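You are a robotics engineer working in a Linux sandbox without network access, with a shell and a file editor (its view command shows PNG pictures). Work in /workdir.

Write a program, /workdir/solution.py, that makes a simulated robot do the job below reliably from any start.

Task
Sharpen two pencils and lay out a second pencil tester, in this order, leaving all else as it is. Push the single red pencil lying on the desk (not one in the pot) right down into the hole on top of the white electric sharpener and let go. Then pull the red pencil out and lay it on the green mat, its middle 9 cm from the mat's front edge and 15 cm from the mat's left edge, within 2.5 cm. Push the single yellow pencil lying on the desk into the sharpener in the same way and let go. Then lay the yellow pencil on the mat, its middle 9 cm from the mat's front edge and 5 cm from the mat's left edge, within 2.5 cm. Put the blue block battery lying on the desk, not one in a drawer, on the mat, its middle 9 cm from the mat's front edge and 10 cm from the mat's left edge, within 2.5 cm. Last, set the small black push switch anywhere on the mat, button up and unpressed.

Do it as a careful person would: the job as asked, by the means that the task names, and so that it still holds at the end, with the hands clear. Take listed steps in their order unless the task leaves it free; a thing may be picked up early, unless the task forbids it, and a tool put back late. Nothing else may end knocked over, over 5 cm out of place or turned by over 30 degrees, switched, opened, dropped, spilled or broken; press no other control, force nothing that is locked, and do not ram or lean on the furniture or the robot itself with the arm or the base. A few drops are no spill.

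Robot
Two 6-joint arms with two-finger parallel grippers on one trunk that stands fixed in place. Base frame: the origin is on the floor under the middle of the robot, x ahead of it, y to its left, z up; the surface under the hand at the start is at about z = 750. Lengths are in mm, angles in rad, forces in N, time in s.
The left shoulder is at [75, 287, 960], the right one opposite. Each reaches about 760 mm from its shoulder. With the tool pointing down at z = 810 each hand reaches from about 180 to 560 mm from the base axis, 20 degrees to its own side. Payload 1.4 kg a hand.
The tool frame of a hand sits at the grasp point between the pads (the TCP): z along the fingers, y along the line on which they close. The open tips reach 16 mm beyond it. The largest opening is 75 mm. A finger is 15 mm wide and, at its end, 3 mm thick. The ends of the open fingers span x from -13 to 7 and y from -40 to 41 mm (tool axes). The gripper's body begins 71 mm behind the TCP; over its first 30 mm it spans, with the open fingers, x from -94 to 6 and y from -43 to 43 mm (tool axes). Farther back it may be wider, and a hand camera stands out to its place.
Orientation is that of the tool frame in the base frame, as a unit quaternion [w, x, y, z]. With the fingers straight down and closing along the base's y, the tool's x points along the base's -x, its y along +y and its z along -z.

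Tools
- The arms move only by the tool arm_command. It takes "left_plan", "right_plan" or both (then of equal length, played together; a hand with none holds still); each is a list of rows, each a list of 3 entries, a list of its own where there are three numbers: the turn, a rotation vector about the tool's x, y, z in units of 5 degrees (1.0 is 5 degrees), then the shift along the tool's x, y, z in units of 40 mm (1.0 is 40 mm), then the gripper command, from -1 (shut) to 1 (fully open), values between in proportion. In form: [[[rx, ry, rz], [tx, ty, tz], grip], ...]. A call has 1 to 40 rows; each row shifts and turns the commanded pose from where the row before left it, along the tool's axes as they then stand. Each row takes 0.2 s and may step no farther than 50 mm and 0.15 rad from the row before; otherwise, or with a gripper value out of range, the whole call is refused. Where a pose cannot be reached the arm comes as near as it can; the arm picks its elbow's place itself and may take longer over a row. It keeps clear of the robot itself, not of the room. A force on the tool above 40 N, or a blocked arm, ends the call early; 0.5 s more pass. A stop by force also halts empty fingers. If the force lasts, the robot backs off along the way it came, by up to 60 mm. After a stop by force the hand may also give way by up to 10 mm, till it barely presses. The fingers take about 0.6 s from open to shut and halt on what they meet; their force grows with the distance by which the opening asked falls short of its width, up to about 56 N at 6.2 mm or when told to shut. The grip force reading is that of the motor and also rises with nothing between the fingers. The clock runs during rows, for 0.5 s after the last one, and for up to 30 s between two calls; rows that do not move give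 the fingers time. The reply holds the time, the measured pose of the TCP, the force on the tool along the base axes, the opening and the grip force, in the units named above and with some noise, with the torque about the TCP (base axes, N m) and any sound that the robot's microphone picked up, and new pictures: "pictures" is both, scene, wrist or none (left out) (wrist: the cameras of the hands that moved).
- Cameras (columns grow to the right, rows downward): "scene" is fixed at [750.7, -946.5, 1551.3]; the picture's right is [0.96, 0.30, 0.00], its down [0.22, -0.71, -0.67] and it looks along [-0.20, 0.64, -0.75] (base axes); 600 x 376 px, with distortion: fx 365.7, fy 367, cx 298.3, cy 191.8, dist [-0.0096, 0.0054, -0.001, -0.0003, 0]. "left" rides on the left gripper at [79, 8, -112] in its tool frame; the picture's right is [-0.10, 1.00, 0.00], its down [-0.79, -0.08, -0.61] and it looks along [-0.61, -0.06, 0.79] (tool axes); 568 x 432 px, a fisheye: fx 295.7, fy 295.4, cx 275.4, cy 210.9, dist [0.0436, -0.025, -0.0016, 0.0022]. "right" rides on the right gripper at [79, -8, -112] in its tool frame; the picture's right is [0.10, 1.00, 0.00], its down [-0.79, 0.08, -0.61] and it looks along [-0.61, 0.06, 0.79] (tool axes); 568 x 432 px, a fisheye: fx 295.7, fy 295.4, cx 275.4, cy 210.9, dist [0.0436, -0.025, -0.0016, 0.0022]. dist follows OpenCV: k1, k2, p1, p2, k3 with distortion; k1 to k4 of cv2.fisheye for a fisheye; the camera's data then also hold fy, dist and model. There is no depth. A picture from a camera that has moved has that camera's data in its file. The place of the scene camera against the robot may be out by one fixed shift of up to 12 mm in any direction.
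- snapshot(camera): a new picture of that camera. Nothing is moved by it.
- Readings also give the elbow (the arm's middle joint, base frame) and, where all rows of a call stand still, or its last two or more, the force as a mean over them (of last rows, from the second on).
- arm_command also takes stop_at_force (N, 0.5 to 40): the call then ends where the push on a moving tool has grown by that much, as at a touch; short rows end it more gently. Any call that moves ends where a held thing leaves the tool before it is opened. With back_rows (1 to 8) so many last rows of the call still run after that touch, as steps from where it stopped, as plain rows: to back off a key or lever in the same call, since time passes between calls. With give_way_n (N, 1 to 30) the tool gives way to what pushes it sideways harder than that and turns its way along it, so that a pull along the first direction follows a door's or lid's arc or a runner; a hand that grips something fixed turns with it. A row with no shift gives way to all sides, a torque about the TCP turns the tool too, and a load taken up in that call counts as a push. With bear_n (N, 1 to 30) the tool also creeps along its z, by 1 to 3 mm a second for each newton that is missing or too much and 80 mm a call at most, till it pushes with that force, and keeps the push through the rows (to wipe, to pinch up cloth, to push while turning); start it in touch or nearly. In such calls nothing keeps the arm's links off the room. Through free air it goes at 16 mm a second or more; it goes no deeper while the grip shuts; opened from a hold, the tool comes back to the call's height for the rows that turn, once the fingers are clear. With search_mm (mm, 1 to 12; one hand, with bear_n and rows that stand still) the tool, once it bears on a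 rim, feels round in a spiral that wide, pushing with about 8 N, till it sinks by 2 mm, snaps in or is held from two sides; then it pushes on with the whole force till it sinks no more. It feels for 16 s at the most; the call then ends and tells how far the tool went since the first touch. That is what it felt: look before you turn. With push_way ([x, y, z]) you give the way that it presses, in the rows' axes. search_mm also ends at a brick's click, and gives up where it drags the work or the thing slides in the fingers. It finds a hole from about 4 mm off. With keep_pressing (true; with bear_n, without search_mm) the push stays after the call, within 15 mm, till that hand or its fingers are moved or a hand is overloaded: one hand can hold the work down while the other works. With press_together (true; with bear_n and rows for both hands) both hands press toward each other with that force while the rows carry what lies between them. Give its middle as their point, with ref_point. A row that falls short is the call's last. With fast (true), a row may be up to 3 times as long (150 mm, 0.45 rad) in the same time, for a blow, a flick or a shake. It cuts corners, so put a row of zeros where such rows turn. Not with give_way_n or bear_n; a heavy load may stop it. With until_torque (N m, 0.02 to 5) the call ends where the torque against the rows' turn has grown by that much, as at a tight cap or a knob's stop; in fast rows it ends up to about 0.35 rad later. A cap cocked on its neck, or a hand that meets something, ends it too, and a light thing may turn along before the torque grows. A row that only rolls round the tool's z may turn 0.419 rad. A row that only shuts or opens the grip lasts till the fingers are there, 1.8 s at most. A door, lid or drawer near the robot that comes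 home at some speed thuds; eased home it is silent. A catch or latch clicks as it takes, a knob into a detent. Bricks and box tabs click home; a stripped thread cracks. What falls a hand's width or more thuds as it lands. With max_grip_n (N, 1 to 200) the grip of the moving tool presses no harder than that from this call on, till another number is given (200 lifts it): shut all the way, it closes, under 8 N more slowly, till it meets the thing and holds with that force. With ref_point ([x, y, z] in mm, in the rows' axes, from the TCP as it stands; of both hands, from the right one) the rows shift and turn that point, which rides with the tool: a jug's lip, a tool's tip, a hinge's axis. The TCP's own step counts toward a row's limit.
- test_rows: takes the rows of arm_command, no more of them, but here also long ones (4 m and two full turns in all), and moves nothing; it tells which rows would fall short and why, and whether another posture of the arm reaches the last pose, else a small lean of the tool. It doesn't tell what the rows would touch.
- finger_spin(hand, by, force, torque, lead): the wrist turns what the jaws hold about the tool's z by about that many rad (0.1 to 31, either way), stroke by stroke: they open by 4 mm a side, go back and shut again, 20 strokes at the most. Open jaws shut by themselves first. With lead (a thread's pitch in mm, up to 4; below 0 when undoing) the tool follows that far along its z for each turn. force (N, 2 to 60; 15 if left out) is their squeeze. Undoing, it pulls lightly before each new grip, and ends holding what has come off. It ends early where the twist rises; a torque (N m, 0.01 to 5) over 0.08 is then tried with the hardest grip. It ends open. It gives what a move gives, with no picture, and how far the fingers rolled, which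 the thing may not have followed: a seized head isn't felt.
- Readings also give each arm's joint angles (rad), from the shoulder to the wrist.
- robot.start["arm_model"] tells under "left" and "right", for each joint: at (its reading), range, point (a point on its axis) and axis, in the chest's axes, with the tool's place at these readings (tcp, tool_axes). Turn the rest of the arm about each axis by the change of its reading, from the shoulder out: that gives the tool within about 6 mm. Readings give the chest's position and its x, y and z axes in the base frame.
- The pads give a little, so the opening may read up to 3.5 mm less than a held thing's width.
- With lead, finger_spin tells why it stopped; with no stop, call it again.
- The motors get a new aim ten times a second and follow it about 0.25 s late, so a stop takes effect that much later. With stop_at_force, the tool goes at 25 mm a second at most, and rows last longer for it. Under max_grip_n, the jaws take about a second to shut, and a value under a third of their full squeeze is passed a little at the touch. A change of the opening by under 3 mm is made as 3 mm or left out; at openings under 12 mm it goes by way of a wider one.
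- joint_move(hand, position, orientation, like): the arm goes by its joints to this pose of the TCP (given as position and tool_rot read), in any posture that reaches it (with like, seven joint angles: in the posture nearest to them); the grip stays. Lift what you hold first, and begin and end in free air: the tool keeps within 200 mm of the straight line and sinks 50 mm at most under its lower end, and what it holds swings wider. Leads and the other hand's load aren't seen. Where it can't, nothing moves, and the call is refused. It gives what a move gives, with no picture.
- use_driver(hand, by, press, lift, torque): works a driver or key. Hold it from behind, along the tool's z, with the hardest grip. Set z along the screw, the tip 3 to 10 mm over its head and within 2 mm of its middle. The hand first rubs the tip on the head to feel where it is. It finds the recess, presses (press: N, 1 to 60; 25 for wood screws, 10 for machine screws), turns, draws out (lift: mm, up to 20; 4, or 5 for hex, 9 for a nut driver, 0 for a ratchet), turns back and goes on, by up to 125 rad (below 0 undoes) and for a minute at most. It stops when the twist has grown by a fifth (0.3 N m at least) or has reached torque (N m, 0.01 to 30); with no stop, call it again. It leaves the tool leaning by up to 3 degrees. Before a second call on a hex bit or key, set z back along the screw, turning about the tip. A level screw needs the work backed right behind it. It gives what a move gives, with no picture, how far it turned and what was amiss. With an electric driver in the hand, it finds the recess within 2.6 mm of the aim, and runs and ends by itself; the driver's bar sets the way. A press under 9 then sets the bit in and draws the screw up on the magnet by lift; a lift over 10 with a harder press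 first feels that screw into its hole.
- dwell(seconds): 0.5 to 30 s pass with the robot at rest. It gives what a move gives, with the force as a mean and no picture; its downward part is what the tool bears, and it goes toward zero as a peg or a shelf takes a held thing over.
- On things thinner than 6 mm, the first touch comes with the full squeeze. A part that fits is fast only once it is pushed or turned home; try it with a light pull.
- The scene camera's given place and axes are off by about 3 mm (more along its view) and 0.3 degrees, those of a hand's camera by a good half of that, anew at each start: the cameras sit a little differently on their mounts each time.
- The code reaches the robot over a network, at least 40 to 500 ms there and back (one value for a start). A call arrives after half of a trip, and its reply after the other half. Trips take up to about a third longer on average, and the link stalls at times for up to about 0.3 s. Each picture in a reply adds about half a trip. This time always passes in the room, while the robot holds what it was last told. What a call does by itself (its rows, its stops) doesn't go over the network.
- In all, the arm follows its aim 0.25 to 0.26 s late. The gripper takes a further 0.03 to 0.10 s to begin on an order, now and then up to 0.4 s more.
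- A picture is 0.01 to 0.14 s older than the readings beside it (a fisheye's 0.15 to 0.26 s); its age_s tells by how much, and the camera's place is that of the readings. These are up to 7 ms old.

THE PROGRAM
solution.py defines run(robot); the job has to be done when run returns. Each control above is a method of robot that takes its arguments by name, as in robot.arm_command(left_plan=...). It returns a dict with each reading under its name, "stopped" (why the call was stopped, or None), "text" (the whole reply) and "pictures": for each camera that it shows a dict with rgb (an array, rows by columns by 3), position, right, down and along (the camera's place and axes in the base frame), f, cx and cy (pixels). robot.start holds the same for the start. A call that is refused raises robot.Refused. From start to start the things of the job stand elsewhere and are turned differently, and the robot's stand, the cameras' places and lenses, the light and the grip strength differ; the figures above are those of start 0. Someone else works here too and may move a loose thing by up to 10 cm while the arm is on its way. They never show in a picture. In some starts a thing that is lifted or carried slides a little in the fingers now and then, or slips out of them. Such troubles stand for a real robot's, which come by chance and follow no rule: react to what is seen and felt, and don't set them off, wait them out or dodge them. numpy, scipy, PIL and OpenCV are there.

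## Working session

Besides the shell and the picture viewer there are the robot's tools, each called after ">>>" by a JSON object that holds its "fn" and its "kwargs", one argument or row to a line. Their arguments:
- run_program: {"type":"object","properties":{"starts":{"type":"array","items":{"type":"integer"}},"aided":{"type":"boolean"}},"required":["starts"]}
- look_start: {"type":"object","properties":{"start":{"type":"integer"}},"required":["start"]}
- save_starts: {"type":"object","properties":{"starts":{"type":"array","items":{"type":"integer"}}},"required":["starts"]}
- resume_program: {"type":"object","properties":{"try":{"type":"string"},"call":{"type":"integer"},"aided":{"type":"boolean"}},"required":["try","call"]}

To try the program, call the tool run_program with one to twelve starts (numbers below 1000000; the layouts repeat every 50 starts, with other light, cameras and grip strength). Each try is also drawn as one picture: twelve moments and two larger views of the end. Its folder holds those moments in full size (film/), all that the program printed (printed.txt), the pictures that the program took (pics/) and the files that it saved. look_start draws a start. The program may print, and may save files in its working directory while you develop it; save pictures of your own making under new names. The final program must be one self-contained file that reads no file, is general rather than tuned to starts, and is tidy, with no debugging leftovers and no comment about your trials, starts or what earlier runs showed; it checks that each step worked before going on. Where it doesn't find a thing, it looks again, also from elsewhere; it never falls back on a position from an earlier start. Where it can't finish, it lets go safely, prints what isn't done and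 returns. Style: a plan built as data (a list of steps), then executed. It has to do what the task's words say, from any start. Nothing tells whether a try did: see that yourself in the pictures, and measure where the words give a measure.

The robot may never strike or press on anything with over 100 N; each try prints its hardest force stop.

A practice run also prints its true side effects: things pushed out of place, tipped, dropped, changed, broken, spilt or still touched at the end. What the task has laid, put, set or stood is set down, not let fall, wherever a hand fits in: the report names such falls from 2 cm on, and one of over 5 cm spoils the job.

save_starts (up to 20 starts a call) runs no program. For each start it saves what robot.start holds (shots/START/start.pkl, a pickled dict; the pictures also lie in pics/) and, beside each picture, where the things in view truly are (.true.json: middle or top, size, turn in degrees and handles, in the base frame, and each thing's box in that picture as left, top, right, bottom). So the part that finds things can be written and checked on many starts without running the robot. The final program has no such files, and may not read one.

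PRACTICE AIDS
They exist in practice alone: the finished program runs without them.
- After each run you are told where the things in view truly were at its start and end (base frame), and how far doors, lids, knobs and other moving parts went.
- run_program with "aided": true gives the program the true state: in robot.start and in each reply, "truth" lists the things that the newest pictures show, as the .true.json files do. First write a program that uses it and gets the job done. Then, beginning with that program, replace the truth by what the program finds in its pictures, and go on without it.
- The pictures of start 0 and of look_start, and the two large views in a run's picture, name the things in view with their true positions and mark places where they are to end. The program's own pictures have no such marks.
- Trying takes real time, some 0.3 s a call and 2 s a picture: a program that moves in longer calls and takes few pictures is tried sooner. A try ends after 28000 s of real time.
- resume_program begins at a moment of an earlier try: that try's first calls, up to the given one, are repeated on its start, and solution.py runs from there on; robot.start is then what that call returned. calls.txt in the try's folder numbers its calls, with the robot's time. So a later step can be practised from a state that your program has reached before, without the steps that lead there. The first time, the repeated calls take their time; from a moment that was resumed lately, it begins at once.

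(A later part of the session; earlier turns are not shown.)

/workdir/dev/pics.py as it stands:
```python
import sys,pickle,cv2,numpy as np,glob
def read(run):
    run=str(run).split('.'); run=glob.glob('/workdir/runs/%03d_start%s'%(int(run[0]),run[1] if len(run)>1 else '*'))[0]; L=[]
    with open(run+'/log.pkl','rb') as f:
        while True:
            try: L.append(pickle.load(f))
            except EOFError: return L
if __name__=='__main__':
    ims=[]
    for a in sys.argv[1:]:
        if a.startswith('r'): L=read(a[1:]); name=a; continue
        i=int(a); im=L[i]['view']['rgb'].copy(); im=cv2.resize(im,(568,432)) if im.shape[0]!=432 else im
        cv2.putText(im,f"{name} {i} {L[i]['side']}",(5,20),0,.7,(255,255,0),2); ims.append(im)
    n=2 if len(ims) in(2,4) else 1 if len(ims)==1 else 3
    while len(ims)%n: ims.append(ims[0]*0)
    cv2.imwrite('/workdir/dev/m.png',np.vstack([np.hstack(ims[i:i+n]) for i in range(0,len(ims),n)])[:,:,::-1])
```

>>> {"fn": "run_program", "kwargs": {
  "starts": [3,5,6,7,8,10,13,36],
  "aided": true
}}

```text
start 3: the program ran to its end; ended at 388 s after 188 calls; force stops 0; side effects: none; picture: runs/017_start3/film.png
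truly, at the start (base frame, mm): blunt pencil middle [341.0, -104.0, 753.0], turned 0.0 degrees; sharpener hole top [490.0, 120.0, 810.0], turned -90.0 degrees; craft mat middle [666.0, -350.0, 751.0], turned -90.0 degrees; blunt pencil middle [340.0, -10.0, 753.0], turned 180.0 degrees; block battery middle [374.0, -150.0, 759.0], turned -90.0 degrees; push switch middle [246.0, -152.0, 753.0], turned 139.0 degrees; electric pencil sharpener middle [490.0, 120.0, 798.0], turned -90.0 degrees; shavings drawer middle [475.0, 120.0, 764.0], slid to 0.0 (shut 0.0, open 48.0); beech block middle [403.0, 261.0, 754.0], turned -103.0 degrees; acrylic bar middle [437.0, 244.0, 752.0], turned -88.0 degrees; glued pencil middle [627.0, -268.0, 762.0], turned 9.0 degrees; steel bar middle [471.0, 268.0, 752.0], turned -96.0 degrees; glued pencil middle [631.0, -302.0, 762.0], turned 9.0 degrees; copper strip middle [505.0, 250.0, 751.0], turned -81.0 degrees; taped battery middle [644.0, -282.0, 762.0], turned -81.0 degrees; wire middle [684.0, -196.0, 756.0]
truly, at the end (base frame, mm): blunt pencil middle [535.0, -205.0, 756.0], turned 157.0 degrees; sharpener hole top [490.0, 121.0, 810.0], turned -90.0 degrees; craft mat middle [666.0, -350.0, 751.0], turned -90.0 degrees; blunt pencil middle [530.0, -101.0, 756.0], turned 0.0 degrees; block battery middle [534.0, -150.0, 762.0], turned -90.0 degrees; push switch middle [476.0, -233.0, 756.0], turned -180.0 degrees; tester button middle [267.0, 500.0, 777.0], slid to -0.0 (shut 0.0, open 2.0); finished pencil tester middle [272.0, 500.0, 762.0], turned -90.0 degrees; beech block middle [403.0, 261.0, 754.0], turned -103.0 degrees; glass test dish middle [445.0, 370.0, 765.0], turned -90.0 degrees; water beaker middle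 [440.0, 475.0, 796.0], turned -90.0 degrees; acrylic bar middle [437.0, 244.0, 752.0], turned -88.0 degrees; steel bar middle [471.0, 268.0, 752.0], turned -96.0 degrees; copper strip middle [505.0, 250.0, 751.0], turned -81.0 degrees; roll of clear tape middle [420.0, 565.0, 759.0], turned -90.0 degrees; electric pencil sharpener middle [490.0, 121.0, 798.0], turned -90.0 degrees
truly, parts that move: shavings drawer slides from 0 (shut) to 48 (open) mm: 0 at the start, 0 to 0 on the way, 0 at the end; push switch button slides from 0 (shut) to 2 (open) mm: -0 at the start, -0 to -0 on the way, -0 at the end; tester button slides from 0 (shut) to 2 (open) mm: -0 at the start, -0 to -0 on the way, -0 at the end; top right parts cabinet drawer slides from 0 (shut) to 125 (open) mm: 0 at the start, 0 to 0 on the way, 0 at the end; middle right parts cabinet drawer slides from 0 (shut) to 125 (open) mm: 0 at the start, 0 to 0 on the way, 0 at the end
Trouble: the red pencil is not over the hole

start 5: the program ran to its end; ended at 324 s after 183 calls; force stops 0; side effects: none; picture: runs/017_start5/film.png
truly, at the start (base frame, mm): blunt pencil middle [318.0, -58.0, 753.0], turned 0.0 degrees; sharpener hole top [490.0, 170.0, 810.0], turned -90.0 degrees; craft mat middle [666.0, -300.0, 751.0], turned -90.0 degrees; blunt pencil middle [346.0, 4.0, 753.0], turned 180.0 degrees; block battery middle [374.0, -100.0, 759.0], turned -90.0 degrees; push switch middle [240.0, -236.0, 753.0], turned -1.0 degrees; electric pencil sharpener middle [490.0, 170.0, 798.0], turned -90.0 degrees; shavings drawer middle [475.0, 170.0, 764.0], slid to 0.0 (shut 0.0, open 48.0); beech block middle [403.0, 311.0, 754.0], turned -103.0 degrees; acrylic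 bar middle [437.0, 294.0, 752.0], turned -88.0 degrees; release card middle [501.0, -480.0, 753.0], turned -87.0 degrees; glued pencil middle [627.0, -218.0, 762.0], turned 9.0 degrees; glued pencil middle [631.0, -252.0, 762.0], turned 9.0 degrees; wire middle [636.0, -230.0, 772.0]; steel bar middle [471.0, 318.0, 752.0], turned -96.0 degrees; copper strip middle [505.0, 300.0, 751.0], turned -81.0 degrees
truly, at the end (base frame, mm): blunt pencil middle [534.0, -158.0, 756.0], turned -3.0 degrees; sharpener hole top [490.0, 171.0, 810.0], turned -90.0 degrees; craft mat middle [666.0, -300.0, 751.0], turned -90.0 degrees; blunt pencil middle [530.0, -55.0, 756.0], turned -1.0 degrees; block battery middle [534.0, -102.0, 762.0], turned -90.0 degrees; push switch middle [476.0, -204.0, 756.0], turned -45.0 degrees; beech block middle [403.0, 311.0, 754.0], turned -103.0 degrees; acrylic bar middle [437.0, 294.0, 752.0], turned -88.0 degrees; finished pencil tester middle [272.0, 550.0, 762.0], turned -90.0 degrees; glass test dish middle [445.0, 420.0, 765.0], turned -90.0 degrees; steel bar middle [471.0, 318.0, 752.0], turned -96.0 degrees; water beaker middle [440.0, 525.0, 796.0], turned -90.0 degrees; electric pencil sharpener middle [490.0, 171.0, 798.0], turned -90.0 degrees; copper strip middle [505.0, 300.0, 751.0], turned -81.0 degrees; tape strip middle [499.0, -447.0, 754.0], its own corners [[480.0, -437.0, 754.0], [479.0, -456.0, 754.0], [518.0, -457.0, 758.0], [518.0, -438.0, 758.0]], 100% lying open; shavings drawer middle [475.0, 171.0, 764.0], slid to 0.0 (shut 0.0, open 48.0)
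truly, parts that move: shavings drawer slides from 0 (shut) to 48 (open) mm: 0 at the start, 0 to 0 on the way, 0 at the end; push switch button slides from 0 (shut) to 2 (open) mm: -0 at the start, -0 to -0 on the way, -0 at the end; top right parts cabinet drawer slides from 0 (shut) to 125 (open) mm: 0 at the start, 0 to 0 on the way, 0 at the end; tester button slides from 0 (shut) to 2 (open) mm: -0 at the start, -0 to -0 on the way, -0 at the end
Trouble: the red pencil is not over the hole

start 6: the program ran to its end; ended at 308 s after 175 calls; force stops 0; side effects: none; picture: runs/017_start6/film.png
truly, at the start (base frame, mm): blunt pencil middle [360.0, -49.0, 753.0], turned 0.0 degrees; sharpener hole top [490.0, 170.0, 810.0], turned -90.0 degrees; craft mat middle [666.0, -300.0, 751.0], turned -90.0 degrees; blunt pencil middle [362.0, 46.0, 753.0], turned 180.0 degrees; block battery middle [374.0, -100.0, 759.0], turned -90.0 degrees; push switch middle [338.0, -214.0, 753.0], turned 104.0 degrees; electric pencil sharpener middle [490.0, 170.0, 798.0], turned -90.0 degrees; shavings drawer middle [475.0, 170.0, 764.0], slid to 0.0 (shut 0.0, open 48.0); beech block middle [403.0, 311.0, 754.0], turned -103.0 degrees; acrylic bar middle [437.0, 294.0, 752.0], turned -88.0 degrees; steel bar middle [471.0, 318.0, 752.0], turned -96.0 degrees; copper strip middle [505.0, 300.0, 751.0], turned -81.0 degrees; glued pencil middle [627.0, -218.0, 762.0], turned 9.0 degrees; glued pencil middle [631.0, -252.0, 762.0], turned 9.0 degrees; taped battery middle [644.0, -232.0, 762.0], turned -81.0 degrees
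truly, at the end (base frame, mm): blunt pencil middle [530.0, -156.0, 756.0], turned -1.0 degrees; sharpener hole top [490.0, 170.0, 810.0], turned -90.0 degrees; craft mat middle [666.0, -300.0, 751.0], turned -90.0 degrees; blunt pencil middle [531.0, -55.0, 756.0], turned -1.0 degrees; block battery middle [535.0, -100.0, 762.0], turned -90.0 degrees; push switch middle [479.0, -198.0, 756.0], turned 0.0 degrees; beech block middle [403.0, 311.0, 754.0], turned -103.0 degrees; acrylic bar middle [437.0, 294.0, 752.0], turned -88.0 degrees; finished pencil tester middle [272.0, 550.0, 762.0], turned -90.0 degrees; glass test dish middle [445.0, 420.0, 765.0], turned -90.0 degrees; steel bar middle [471.0, 318.0, 752.0], turned -96.0 degrees; water beaker middle [440.0, 525.0, 796.0], turned -90.0 degrees; electric pencil sharpener middle [490.0, 170.0, 798.0], turned -90.0 degrees; copper strip middle [505.0, 300.0, 751.0], turned -81.0 degrees; tape strip middle [499.0, -447.0, 754.0], its own corners [[480.0, -437.0, 754.0], [479.0, -456.0, 754.0], [518.0, -457.0, 758.0], [518.0, -438.0, 758.0]], 100% lying open; shavings drawer middle [475.0, 170.0, 764.0], slid to 0.0 (shut 0.0, open 48.0)
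truly, parts that move: shavings drawer slides from 0 (shut) to 48 (open) mm: 0 at the start, 0 to 0 on the way, 0 at the end; tester button slides from 0 (shut) to 2 (open) mm: -0 at the start, -0 to -0 on the way, -0 at the end; push switch button slides from 0 (shut) to 2 (open) mm: -0 at the start, -0 to -0 on the way, -0 at the end; top right parts cabinet drawer slides from 0 (shut) to 125 (open) mm: 0 at the start, 0 to 0 on the way, 0 at the end; sharpener power switch turns from -10 (shut) to 10 (open) degrees: 10 at the start, 10 to 10 on the way, 10 at the end; lamp button slides from 0 (shut) to 3 (open) mm: -0 at the start, -0 to -0 on the way, -0 at the end

start 7: the program ran to its end; ended at 126 s after 54 calls; force stops 0; side effects: none; picture: runs/017_start7/film.png
truly, at the start (base frame, mm): blunt pencil middle [360.0, -62.0, 753.0], turned 0.0 degrees; sharpener hole top [540.0, 120.0, 810.0], turned -90.0 degrees; craft mat middle [716.0, -350.0, 751.0], turned -90.0 degrees; blunt pencil middle [406.0, -15.0, 753.0], turned 180.0 degrees; block battery middle [424.0, -150.0, 759.0], turned -90.0 degrees; push switch middle [211.0, -222.0, 753.0], turned -168.0 degrees; push switch button middle [211.0, -222.0, 759.0], slid to -0.0 (shut 0.0, open 2.0); electric pencil sharpener middle [540.0, 120.0, 798.0], turned -90.0 degrees; shavings drawer middle [525.0, 120.0, 764.0], slid to 0.0 (shut 0.0, open 48.0); beech block middle [453.0, 261.0, 754.0], turned -103.0 degrees; acrylic bar middle [487.0, 244.0, 752.0], turned -88.0 degrees; steel bar middle [521.0, 268.0, 752.0], turned -96.0 degrees; copper strip middle [555.0, 250.0, 751.0], turned -81.0 degrees; glued pencil middle [677.0, -268.0, 762.0], turned 9.0 degrees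; glued pencil middle [681.0, -302.0, 762.0], turned 9.0 degrees; taped battery middle [694.0, -282.0, 762.0], turned -81.0 degrees
truly, at the end (base frame, mm): blunt pencil middle [538.0, 123.0, 879.0], turned -64.0 degrees; sharpener hole top [540.0, 120.0, 810.0], turned -90.0 degrees; craft mat middle [716.0, -350.0, 751.0], turned -90.0 degrees; blunt pencil middle [406.0, -15.0, 753.0], turned 180.0 degrees; block battery middle [424.0, -150.0, 759.0], turned -90.0 degrees; push switch middle [211.0, -222.0, 753.0], turned -168.0 degrees; finished pencil tester middle [322.0, 500.0, 762.0], turned -90.0 degrees; beech block middle [453.0, 261.0, 754.0], turned -103.0 degrees; glass test dish middle [495.0, 370.0, 765.0], turned -90.0 degrees; water beaker middle [490.0, 475.0, 796.0], turned -90.0 degrees; acrylic bar middle [487.0, 244.0, 752.0], turned -88.0 degrees; steel bar middle [521.0, 268.0, 752.0], turned -96.0 degrees; roll of clear tape middle [470.0, 565.0, 759.0], turned -90.0 degrees; copper strip middle [555.0, 250.0, 751.0], turned -81.0 degrees; electric pencil sharpener middle [540.0, 120.0, 798.0], turned -90.0 degrees; shavings drawer middle [525.0, 120.0, 764.0], slid to 0.0 (shut 0.0, open 48.0)
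truly, parts that move: push switch button slides from 0 (shut) to 2 (open) mm: -0 at the start, -0 to -0 on the way, -0 at the end; shavings drawer slides from 0 (shut) to 48 (open) mm: 0 at the start, 0 to 0 on the way, 0 at the end; tester button slides from 0 (shut) to 2 (open) mm: -0 at the start, -0 to -0 on the way, -0 at the end
Trouble: the right arm has no free way
Trouble: the right arm has no free way
Trouble: the right arm has no free way
Trouble: the right arm has no free way
Trouble: the right arm has no free way
Trouble: the right arm has no free way
Trouble: the right arm has no free way
Trouble: the right arm has no free way
Not done: lay the red pencil on the mat; push the yellow pencil into the sharpener; lay the yellow pencil on the mat; put the battery on the mat; set the push switch on the mat; check the layout

start 8: the program ran to its end; ended at 364 s after 188 calls; force stops 0; side effects: none; picture: runs/017_start8/film.png
truly, at the start (base frame, mm): blunt pencil middle [310.0, -65.0, 753.0], turned 0.0 degrees; sharpener hole top [490.0, 170.0, 810.0], turned -90.0 degrees; craft mat middle [666.0, -300.0, 751.0], turned -90.0 degrees; blunt pencil middle [347.0, 54.0, 753.0], turned 180.0 degrees; block battery middle [374.0, -100.0, 759.0], turned -90.0 degrees; push switch middle [345.0, -216.0, 753.0], turned 179.0 degrees; electric pencil sharpener middle [490.0, 170.0, 798.0], turned -90.0 degrees; shavings drawer middle [475.0, 170.0, 764.0], slid to 0.0 (shut 0.0, open 48.0); beech block middle [403.0, 311.0, 754.0], turned -103.0 degrees; acrylic bar middle [437.0, 294.0, 752.0], turned -88.0 degrees; release card middle [501.0, -480.0, 753.0], turned -87.0 degrees; glued pencil middle [627.0, -218.0, 762.0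], turned 9.0 degrees; glued pencil middle [631.0, -252.0, 762.0], turned 9.0 degrees; steel bar middle [471.0, 318.0, 752.0], turned -96.0 degrees; taped battery middle [644.0, -232.0, 762.0], turned -81.0 degrees; copper strip middle [505.0, 300.0, 751.0], turned -81.0 degrees
truly, at the end (base frame, mm): blunt pencil middle [533.0, -158.0, 756.0], turned 0.0 degrees; sharpener hole top [490.0, 170.0, 810.0], turned -90.0 degrees; craft mat middle [666.0, -300.0, 751.0], turned -90.0 degrees; blunt pencil middle [531.0, -56.0, 756.0], turned -1.0 degrees; block battery middle [532.0, -99.0, 762.0], turned -90.0 degrees; push switch middle [482.0, -201.0, 756.0], turned 180.0 degrees; beech block middle [403.0, 311.0, 754.0], turned -103.0 degrees; acrylic bar middle [437.0, 294.0, 752.0], turned -88.0 degrees; finished pencil tester middle [272.0, 550.0, 762.0], turned -90.0 degrees; glass test dish middle [445.0, 420.0, 765.0], turned -90.0 degrees; steel bar middle [471.0, 318.0, 752.0], turned -96.0 degrees; water beaker middle [440.0, 525.0, 796.0], turned -90.0 degrees; electric pencil sharpener middle [490.0, 170.0, 798.0], turned -90.0 degrees; copper strip middle [505.0, 300.0, 751.0], turned -81.0 degrees; tape strip middle [499.0, -447.0, 754.0], its own corners [[480.0, -437.0, 754.0], [479.0, -456.0, 754.0], [518.0, -457.0, 758.0], [518.0, -438.0, 758.0]], 100% lying open; shavings drawer middle [475.0, 170.0, 764.0], slid to 0.0 (shut 0.0, open 48.0)
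truly, parts that move: shavings drawer slides from 0 (shut) to 48 (open) mm: 0 at the start, 0 to 0 on the way, 0 at the end; push switch button slides from 0 (shut) to 2 (open) mm: -0 at the start, -0 to -0 on the way, -0 at the end; tester button slides from 0 (shut) to 2 (open) mm: -0 at the start, -0 to -0 on the way, -0 at the end; top right parts cabinet drawer slides from 0 (shut) to 125 (open) mm: 0 at the start, 0 to 0 on the way, 0 at the end
Trouble: the push switch is not where it was
Trouble: the push switch is not where it was

start 10: the program ran to its end; ended at 308 s after 180 calls; force stops 0; side effects: none; picture: runs/017_start10/film.png
truly, at the start (base frame, mm): blunt pencil middle [352.0, -3.0, 753.0], turned 0.0 degrees; sharpener hole top [490.0, 170.0, 810.0], turned -90.0 degrees; craft mat middle [666.0, -300.0, 751.0], turned -90.0 degrees; blunt pencil middle [320.0, 73.0, 753.0], turned 180.0 degrees; block battery middle [374.0, -100.0, 759.0], turned -90.0 degrees; push switch middle [272.0, -60.0, 753.0], turned 74.0 degrees; electric pencil sharpener middle [490.0, 170.0, 798.0], turned -90.0 degrees; shavings drawer middle [475.0, 170.0, 764.0], slid to 0.0 (shut 0.0, open 48.0); beech block middle [403.0, 311.0, 754.0], turned -103.0 degrees; acrylic bar middle [437.0, 294.0, 752.0], turned -88.0 degrees; glued pencil middle [627.0, -218.0, 762.0], turned 9.0 degrees; steel bar middle [471.0, 318.0, 752.0], turned -96.0 degrees; wire middle [636.0, -230.0, 772.0]; glued pencil middle [631.0, -252.0, 762.0], turned 9.0 degrees; copper strip middle [505.0, 300.0, 751.0], turned -81.0 degrees; taped battery middle [644.0, -232.0, 762.0], turned -81.0 degrees
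truly, at the end (base frame, mm): blunt pencil middle [533.0, -155.0, 756.0], turned 0.0 degrees; sharpener hole top [490.0, 170.0, 810.0], turned -90.0 degrees; craft mat middle [666.0, -300.0, 751.0], turned -90.0 degrees; blunt pencil middle [531.0, -51.0, 756.0], turned 0.0 degrees; block battery middle [535.0, -97.0, 762.0], turned -89.0 degrees; push switch middle [501.0, -198.0, 756.0], turned 0.0 degrees; beech block middle [403.0, 311.0, 754.0], turned -103.0 degrees; acrylic bar middle [437.0, 294.0, 752.0], turned -88.0 degrees; finished pencil tester middle [272.0, 550.0, 762.0], turned -90.0 degrees; glass test dish middle [445.0, 420.0, 765.0], turned -90.0 degrees; steel bar middle [471.0, 318.0, 752.0], turned -96.0 degrees; water beaker middle [440.0, 525.0, 796.0], turned -90.0 degrees; electric pencil sharpener middle [490.0, 170.0, 798.0], turned -90.0 degrees; copper strip middle [505.0, 300.0, 751.0], turned -81.0 degrees; tape strip middle [499.0, -447.0, 754.0], its own corners [[480.0, -437.0, 754.0], [479.0, -456.0, 754.0], [518.0, -457.0, 758.0], [518.0, -438.0, 758.0]], 100% lying open; shavings drawer middle [475.0, 170.0, 764.0], slid to 0.0 (shut 0.0, open 48.0)
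truly, parts that move: shavings drawer slides from 0 (shut) to 48 (open) mm: 0 at the start, 0 to 0 on the way, 0 at the end; push switch button slides from 0 (shut) to 2 (open) mm: -0 at the start, -0 to -0 on the way, -0 at the end; tester button slides from 0 (shut) to 2 (open) mm: -0 at the start, -0 to -0 on the way, -0 at the end; top right parts cabinet drawer slides from 0 (shut) to 125 (open) mm: 0 at the start, 0 to 0 on the way, 0 at the end; sharpener power switch turns from -10 (shut) to 10 (open) degrees: 10 at the start, 10 to 10 on the way, 10 at the end

start 13: the program ran to its end; ended at 381 s after 208 calls; force stops 0; side effects: none; picture: runs/017_start13/film.png
truly, at the start (base frame, mm): blunt pencil middle [302.0, -152.0, 753.0], turned 0.0 degrees; sharpener hole top [490.0, 170.0, 810.0], turned -90.0 degrees; craft mat middle [666.0, -300.0, 751.0], turned -90.0 degrees; blunt pencil middle [348.0, 14.0, 753.0], turned 180.0 degrees; block battery middle [374.0, -100.0, 759.0], turned -90.0 degrees; push switch middle [362.0, -191.0, 753.0], turned 174.0 degrees; electric pencil sharpener middle [490.0, 170.0, 798.0], turned -90.0 degrees; shavings drawer middle [475.0, 170.0, 764.0], slid to 0.0 (shut 0.0, open 48.0); beech block middle [403.0, 311.0, 754.0], turned -103.0 degrees; acrylic bar middle [437.0, 294.0, 752.0], turned -88.0 degrees; release card middle [501.0, -480.0, 753.0], turned -87.0 degrees; glued pencil middle [627.0, -218.0, 762.0], turned 9.0 degrees; glued pencil middle [631.0, -252.0, 762.0], turned 9.0 degrees; taped battery middle [644.0, -232.0, 762.0], turned -81.0 degrees; steel bar middle [471.0, 318.0, 752.0], turned -96.0 degrees; copper strip middle [505.0, 300.0, 751.0], turned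 -81.0 degrees
truly, at the end (base frame, mm): blunt pencil middle [533.0, -153.0, 756.0], turned -1.0 degrees; sharpener hole top [490.0, 170.0, 810.0], turned -90.0 degrees; craft mat middle [666.0, -300.0, 751.0], turned -90.0 degrees; blunt pencil middle [530.0, -56.0, 756.0], turned -1.0 degrees; block battery middle [535.0, -98.0, 762.0], turned -90.0 degrees; push switch middle [481.0, -201.0, 756.0], turned 180.0 degrees; beech block middle [403.0, 311.0, 754.0], turned -103.0 degrees; acrylic bar middle [437.0, 294.0, 752.0], turned -88.0 degrees; finished pencil tester middle [272.0, 550.0, 762.0], turned -90.0 degrees; glass test dish middle [445.0, 420.0, 765.0], turned -90.0 degrees; steel bar middle [471.0, 318.0, 752.0], turned -96.0 degrees; water beaker middle [440.0, 525.0, 796.0], turned -90.0 degrees; electric pencil sharpener middle [490.0, 170.0, 798.0], turned -90.0 degrees; copper strip middle [505.0, 300.0, 751.0], turned -81.0 degrees; tape strip middle [499.0, -447.0, 754.0], its own corners [[480.0, -437.0, 754.0], [479.0, -456.0, 754.0], [518.0, -457.0, 758.0], [518.0, -438.0, 758.0]], 100% lying open; shavings drawer middle [475.0, 170.0, 764.0], slid to 0.0 (shut 0.0, open 48.0)
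truly, parts that move: shavings drawer slides from 0 (shut) to 48 (open) mm: 0 at the start, 0 to 0 on the way, 0 at the end; push switch button slides from 0 (shut) to 2 (open) mm: -0 at the start, -0 to -0 on the way, -0 at the end; tester button slides from 0 (shut) to 2 (open) mm: -0 at the start, -0 to -0 on the way, -0 at the end; top right parts cabinet drawer slides from 0 (shut) to 125 (open) mm: 0 at the start, 0 to 0 on the way, 0 at the end
Trouble: the push switch is not where it was
Trouble: the push switch is not where it was
Trouble: the push switch is not where it was
Trouble: the push switch is not where it was

start 36: the program ran to its end; ended at 375 s after 196 calls; force stops 0; side effects: none; picture: runs/017_start36/film.png
truly, at the start (base frame, mm): blunt pencil middle [407.0, 60.0, 753.0], turned 0.0 degrees; sharpener hole top [590.0, 270.0, 810.0], turned -90.0 degrees; craft mat middle [766.0, -200.0, 751.0], turned -90.0 degrees; blunt pencil middle [424.0, 111.0, 753.0], turned 180.0 degrees; block battery middle [474.0, 0.0, 759.0], turned -90.0 degrees; push switch middle [267.0, -35.0, 753.0], turned -60.0 degrees; electric pencil sharpener middle [590.0, 270.0, 798.0], turned -90.0 degrees; shavings drawer middle [575.0, 270.0, 764.0], slid to 0.0 (shut 0.0, open 48.0); beech block middle [503.0, 411.0, 754.0], turned -103.0 degrees; acrylic bar middle [537.0, 394.0, 752.0], turned -88.0 degrees
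truly, at the end (base frame, mm): blunt pencil middle [629.0, -55.0, 756.0], turned -1.0 degrees; sharpener hole top [590.0, 270.0, 810.0], turned -90.0 degrees; craft mat middle [766.0, -200.0, 751.0], turned -90.0 degrees; blunt pencil middle [633.0, 47.0, 756.0], turned 0.0 degrees; block battery middle [630.0, -5.0, 762.0], turned -90.0 degrees; push switch middle [589.0, -93.0, 756.0], turned -180.0 degrees; beech block middle [503.0, 411.0, 754.0], turned -103.0 degrees; acrylic bar middle [537.0, 394.0, 752.0], turned -88.0 degrees; brass wool tin middle [520.0, -525.0, 766.0], turned -90.0 degrees; electric pencil sharpener middle [590.0, 270.0, 798.0], turned -90.0 degrees; shavings drawer middle [575.0, 270.0, 764.0], slid to 0.0 (shut 0.0, open 48.0); finished pencil tester middle [372.0, 650.0, 762.0], turned -90.0 degrees; steel bar middle [571.0, 418.0, 752.0], turned -96.0 degrees; glass test dish middle [545.0, 520.0, 765.0], turned -90.0 degrees; release card middle [601.0, -380.0, 753.0], turned -87.0 degrees; copper strip middle [605.0, 400.0, 751.0], turned -81.0 degrees
truly, parts that move: shavings drawer slides from 0 (shut) to 48 (open) mm: 0 at the start, 0 to 0 on the way, 0 at the end; push switch button slides from 0 (shut) to 2 (open) mm: -0 at the start, -0 to -0 on the way, -0 at the end; lamp button slides from 0 (shut) to 3 (open) mm: -0 at the start, -0 to -0 on the way, -0 at the end; sharpener power switch turns from -10 (shut) to 10 (open) degrees: 10 at the start, 10 to 10 on the way, 10 at the end; top right parts cabinet drawer slides from 0 (shut) to 125 (open) mm: 0 at the start, 0 to 0 on the way, 0 at the end; middle right parts cabinet drawer slides from 0 (shut) to 125 (open) mm: 0 at the start, 0 to 0 on the way, 0 at the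 end
```

```bash
cd /workdir; python3 dev/summ.py 17 | cut -c1-260
```

```text
== 017_start10
   16 l-1/+16 p6(-2,1,0.5;8N) w6.5 hand[2, -2, 2, 0, 0, 0] near[-0.4, 1.4, 8.6] in-12 p7(0,1,0.6;5N) stand[-37.3] true[(810.0, 93)]
   19 l-1/+32 stand[-37.6] true[(810.0, 93)] w6.5 p6(3,-2,0.0;2N)
   27 l+1/+8 p6(2,-0,-0.1;5N) w6.6 hand[2, -1, -2, 0, 0, 0] near[0.2, 0.7, 9.6] in-12 p7(1,-1,-0.5;4N) stand[-36.5] true[(810.0, 91)]
   30 l-1/+32 stand[-37.2] true[(810.0, 91)] w5.8 p6(2,-3,0.0;5N)
   34 r-1/+16 p6(-1,1,1.5;10N) w25.6 p6(2,0,1.6;5N)
   40 r-1/+8 p6(-0,-1,2.0;11N) w11.5 p6(-1,0,1.3;7N)
== 017_start13
   15 l+1/+8 p6(-0,2,-1.6;4N) w6.6 hand[2, 2, -2, -1, 1, 0] near[-1.7, 1.5, 6.7] in-13 p7(1,-2,1.3;7N) stand[-35.1] true[(810.0, 93)]
   18 l-1/+32 stand[-37.6] true[(810.0, 93)] w5.8 p6(2,-2,-1.6;2N)
   26 r+1/-0 p6(0,0,-2.1;4N) w6.6 hand[-1, -2, 0, 0, 0, 0] near[-0.8, 0.3, 5.4] in-11 p7(0,-0,0.4;4N) stand[-35.9] true[(810.0, 94)]
   29 l-1/+32 stand[-37.5] true[(810.0, 94)] w6.4 p6(4,-4,-2.1;4N)
   33 r-1/+16 p6(-2,-1,-2.2;7N) w25.6 p6(1,0,-1.3;2N)
   55 r-1/+8 !!Trouble: the push switch is not where it was r-1/+16 !!Trouble: the push switch is not where it was r-1/+24 !!Trouble: the push switch is not where it was r-1/+8 !!Trouble: the push switch is not where it was r-1/+0 p6(-0,-0,-2.3;6N) w11.6 p6(-0
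== 017_start3
   19 l-1/+16 p6(0,-0,0.5;4N) w6.7 hand[2, -3, 4, 0, 0, 0] near[-2.8, 0.8, 3.7] !!Trouble: the red pencil is not over the hole hand[-4, 0, -2, 1, -1, 0] near[0.6, 0.2, 10.0] in-13 p7(0,0,-1.8;4N) stand[-38.7] true[(810.0, 93)]
   22 r+1/-0 stand[-32.6] true[(810.0, 93)] w5.9 p6(1,-1,1.0;5N)
   30 r+1/-0 p6(-2,-1,0.7;8N) w6.7 hand[-1, 2, -1, 0, 0, 0] near[-0.2, -0.3, 7.6] in-12 p7(-1,0,-1.2;5N) stand[-36.0] true[(810.0, 94)]
   33 r-1/+24 stand[-37.1] true[(810.0, 94)] w5.9 p9(-0,1,0.7;10N)
   37 r-1/+16 p6(-1,-0,0.6;11N) w25.5 p6(1,0,0.1;6N)
   42 r-1/+0 p3(0,-1,1.2;7N) w11.5 p6(-1,-1,2.0;8N)
== 017_start36
   20 l-1/+24 p6(-1,-1,-0.5;7N) w6.6 hand[6, 2, 4, 0, 0, 0] near[-0.9, 1.4, 5.8] in-15 p17(1,2,-0.7;7N) stand[-35.7] true[(810.0, 94)]
   23 l-1/+32 stand[-37.1] true[(810.0, 94)] w6.6 p6(1,-1,-0.6;4N)
   31 l+1/-0 p6(-0,0,-2.1;4N) w6.6 hand[-2, 1, -3, 0, 1, 0] near[0.4, 0.4, 8.7] in-14 p7(-0,0,-1.8;5N) stand[-35.6] true[(810.0, 91)]
   34 l-1/+32 stand[-37.4] true[(810.0, 91)] w5.7 p6(4,-2,-1.6;4N)
   38 l-1/+32 p9(2,-2,-1.3;6N) w25.5 p6(3,-2,-2.1;4N)
   47 r+1/-32 p6(2,-1,1.4;11N) w11.4 p6(6,4,1.7;3N)
== 017_start5
   19 l-1/+8 p6(-1,0,-0.9;6N) w6.5 hand[2, 1, 3, 0, 0, 0] near[-2.8, 0.9, 4.7] !!Trouble: the red pencil is not over the hole hand[1, 1, 0, 0, 0, 0] near[-0.4, 0.1, 9.4] in-13 p7(0,1,0.7;5N) stand[-37.4] true[(810.0, 93)]
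   22 l-1/+32 stand[-37.7] true[(810.0, 93)] w6.5 p6(4,-4,-0.5;1N)
   30 r+1/-0 p6(0,1,1.3;8N) w6.6 hand[3, 1, -2, -1, -1, 0] near[0.3, 0.4, 7.3] in-13 p7(0,0,0.1;3N) stand[-36.1] true[(810.0, 93)]
   33 l-1/+32 stand[-37.4] true[(810.0, 93)] w6.1 p6(2,-2,-1.1;4N)
   37 r-1/+16 p6(-1,-0,0.5;10N) w25.5 p6(0,1,0.8;5N)
   42 r-1/-8 p6(1,0,1.5;17N) w11.6 p6(-1,-1,1.1;6N)
== 017_start6
   15 l-1/+16 p6(-1,0,0.4;7N) w6.6 hand[1, -2, 0, 1, -1, 0] near[-0.1, -1.6, 5.9] in-14 p12(1,2,-1.1;7N) stand[-36.9] true[(810.0, 95)]
   18 l-1/+32 stand[-37.4] true[(810.0, 95)] w6.6 p6(3,-4,0.7;3N)
   26 l+1/+8 p6(-0,-0,0.6;7N) w6.6 hand[4, -3, 1, 0, -1, 0] near[-0.9, -1.1, 7.3] in-14 p7(-0,-2,-0.2;6N) stand[-37.0] true[(810.0, 94)]
   29 l-1/+32 stand[-37.3] true[(810.0, 94)] w5.9 p6(2,-2,-0.4;4N)
   33 r-1/+16 p6(-2,0,1.2;10N) w25.5 p6(2,1,1.5;7N)
   38 r+1/-8 p6(-2,-1,1.0;11N) w11.5 p6(-3,1,0.9;6N)
== 017_start7
   15 l-1/+16 p6(-0,-1,0.3;7N) w6.7 hand[7, -3, 2, 0, 1, 0] near[-0.5, -1.0, 7.9] in-14 p7(0,2,-1.3;4N) stand[-38.6] true[(810.0, 95)]
   15 r+1/-16 !!Trouble: the right arm has no free way r+1/-16 !!Trouble: the right arm has no free way r+1/-8 !!Trouble: the right arm has no free way r+1/-16 !!Trouble: the right arm has no free way r+1/-8 !!Trouble: the right arm has no free way r+1/-16 !!T
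== 017_start8
   15 l-1/+16 p6(0,-0,1.1;6N) w6.5 hand[2, -3, 3, 0, 0, 0] near[-0.5, 1.2, 7.6] in-12 p7(-0,0,0.1;5N) stand[-37.2] true[(810.0, 92)]
   18 l-1/+32 stand[-37.9] true[(810.0, 92)] w6.5 p6(3,-2,-0.0;3N)
   26 r+1/-0 p3(0,0,-1.3;2N) w6.5 hand[-2, 1, -4, 0, 1, 0] near[-0.1, -0.9, 8.9] in-12 p7(-1,1,-2.3;4N) stand[-36.4] true[(810.0, 91)]
   29 l-1/+32 stand[-37.6] true[(810.0, 91)] w6.0 p6(5,-4,0.6;2N)
   33 r-1/+16 p6(-1,1,-2.3;6N) w25.4 p6(0,0,-2.0;4N)
   46 r-1/+8 !!Trouble: the push switch is not where it was r-1/+16 !!Trouble: the push switch is not where it was r-1/+0 p6(-1,-0,-2.4;5N) w11.8 p6(0,-0,-2.0;4N)
```

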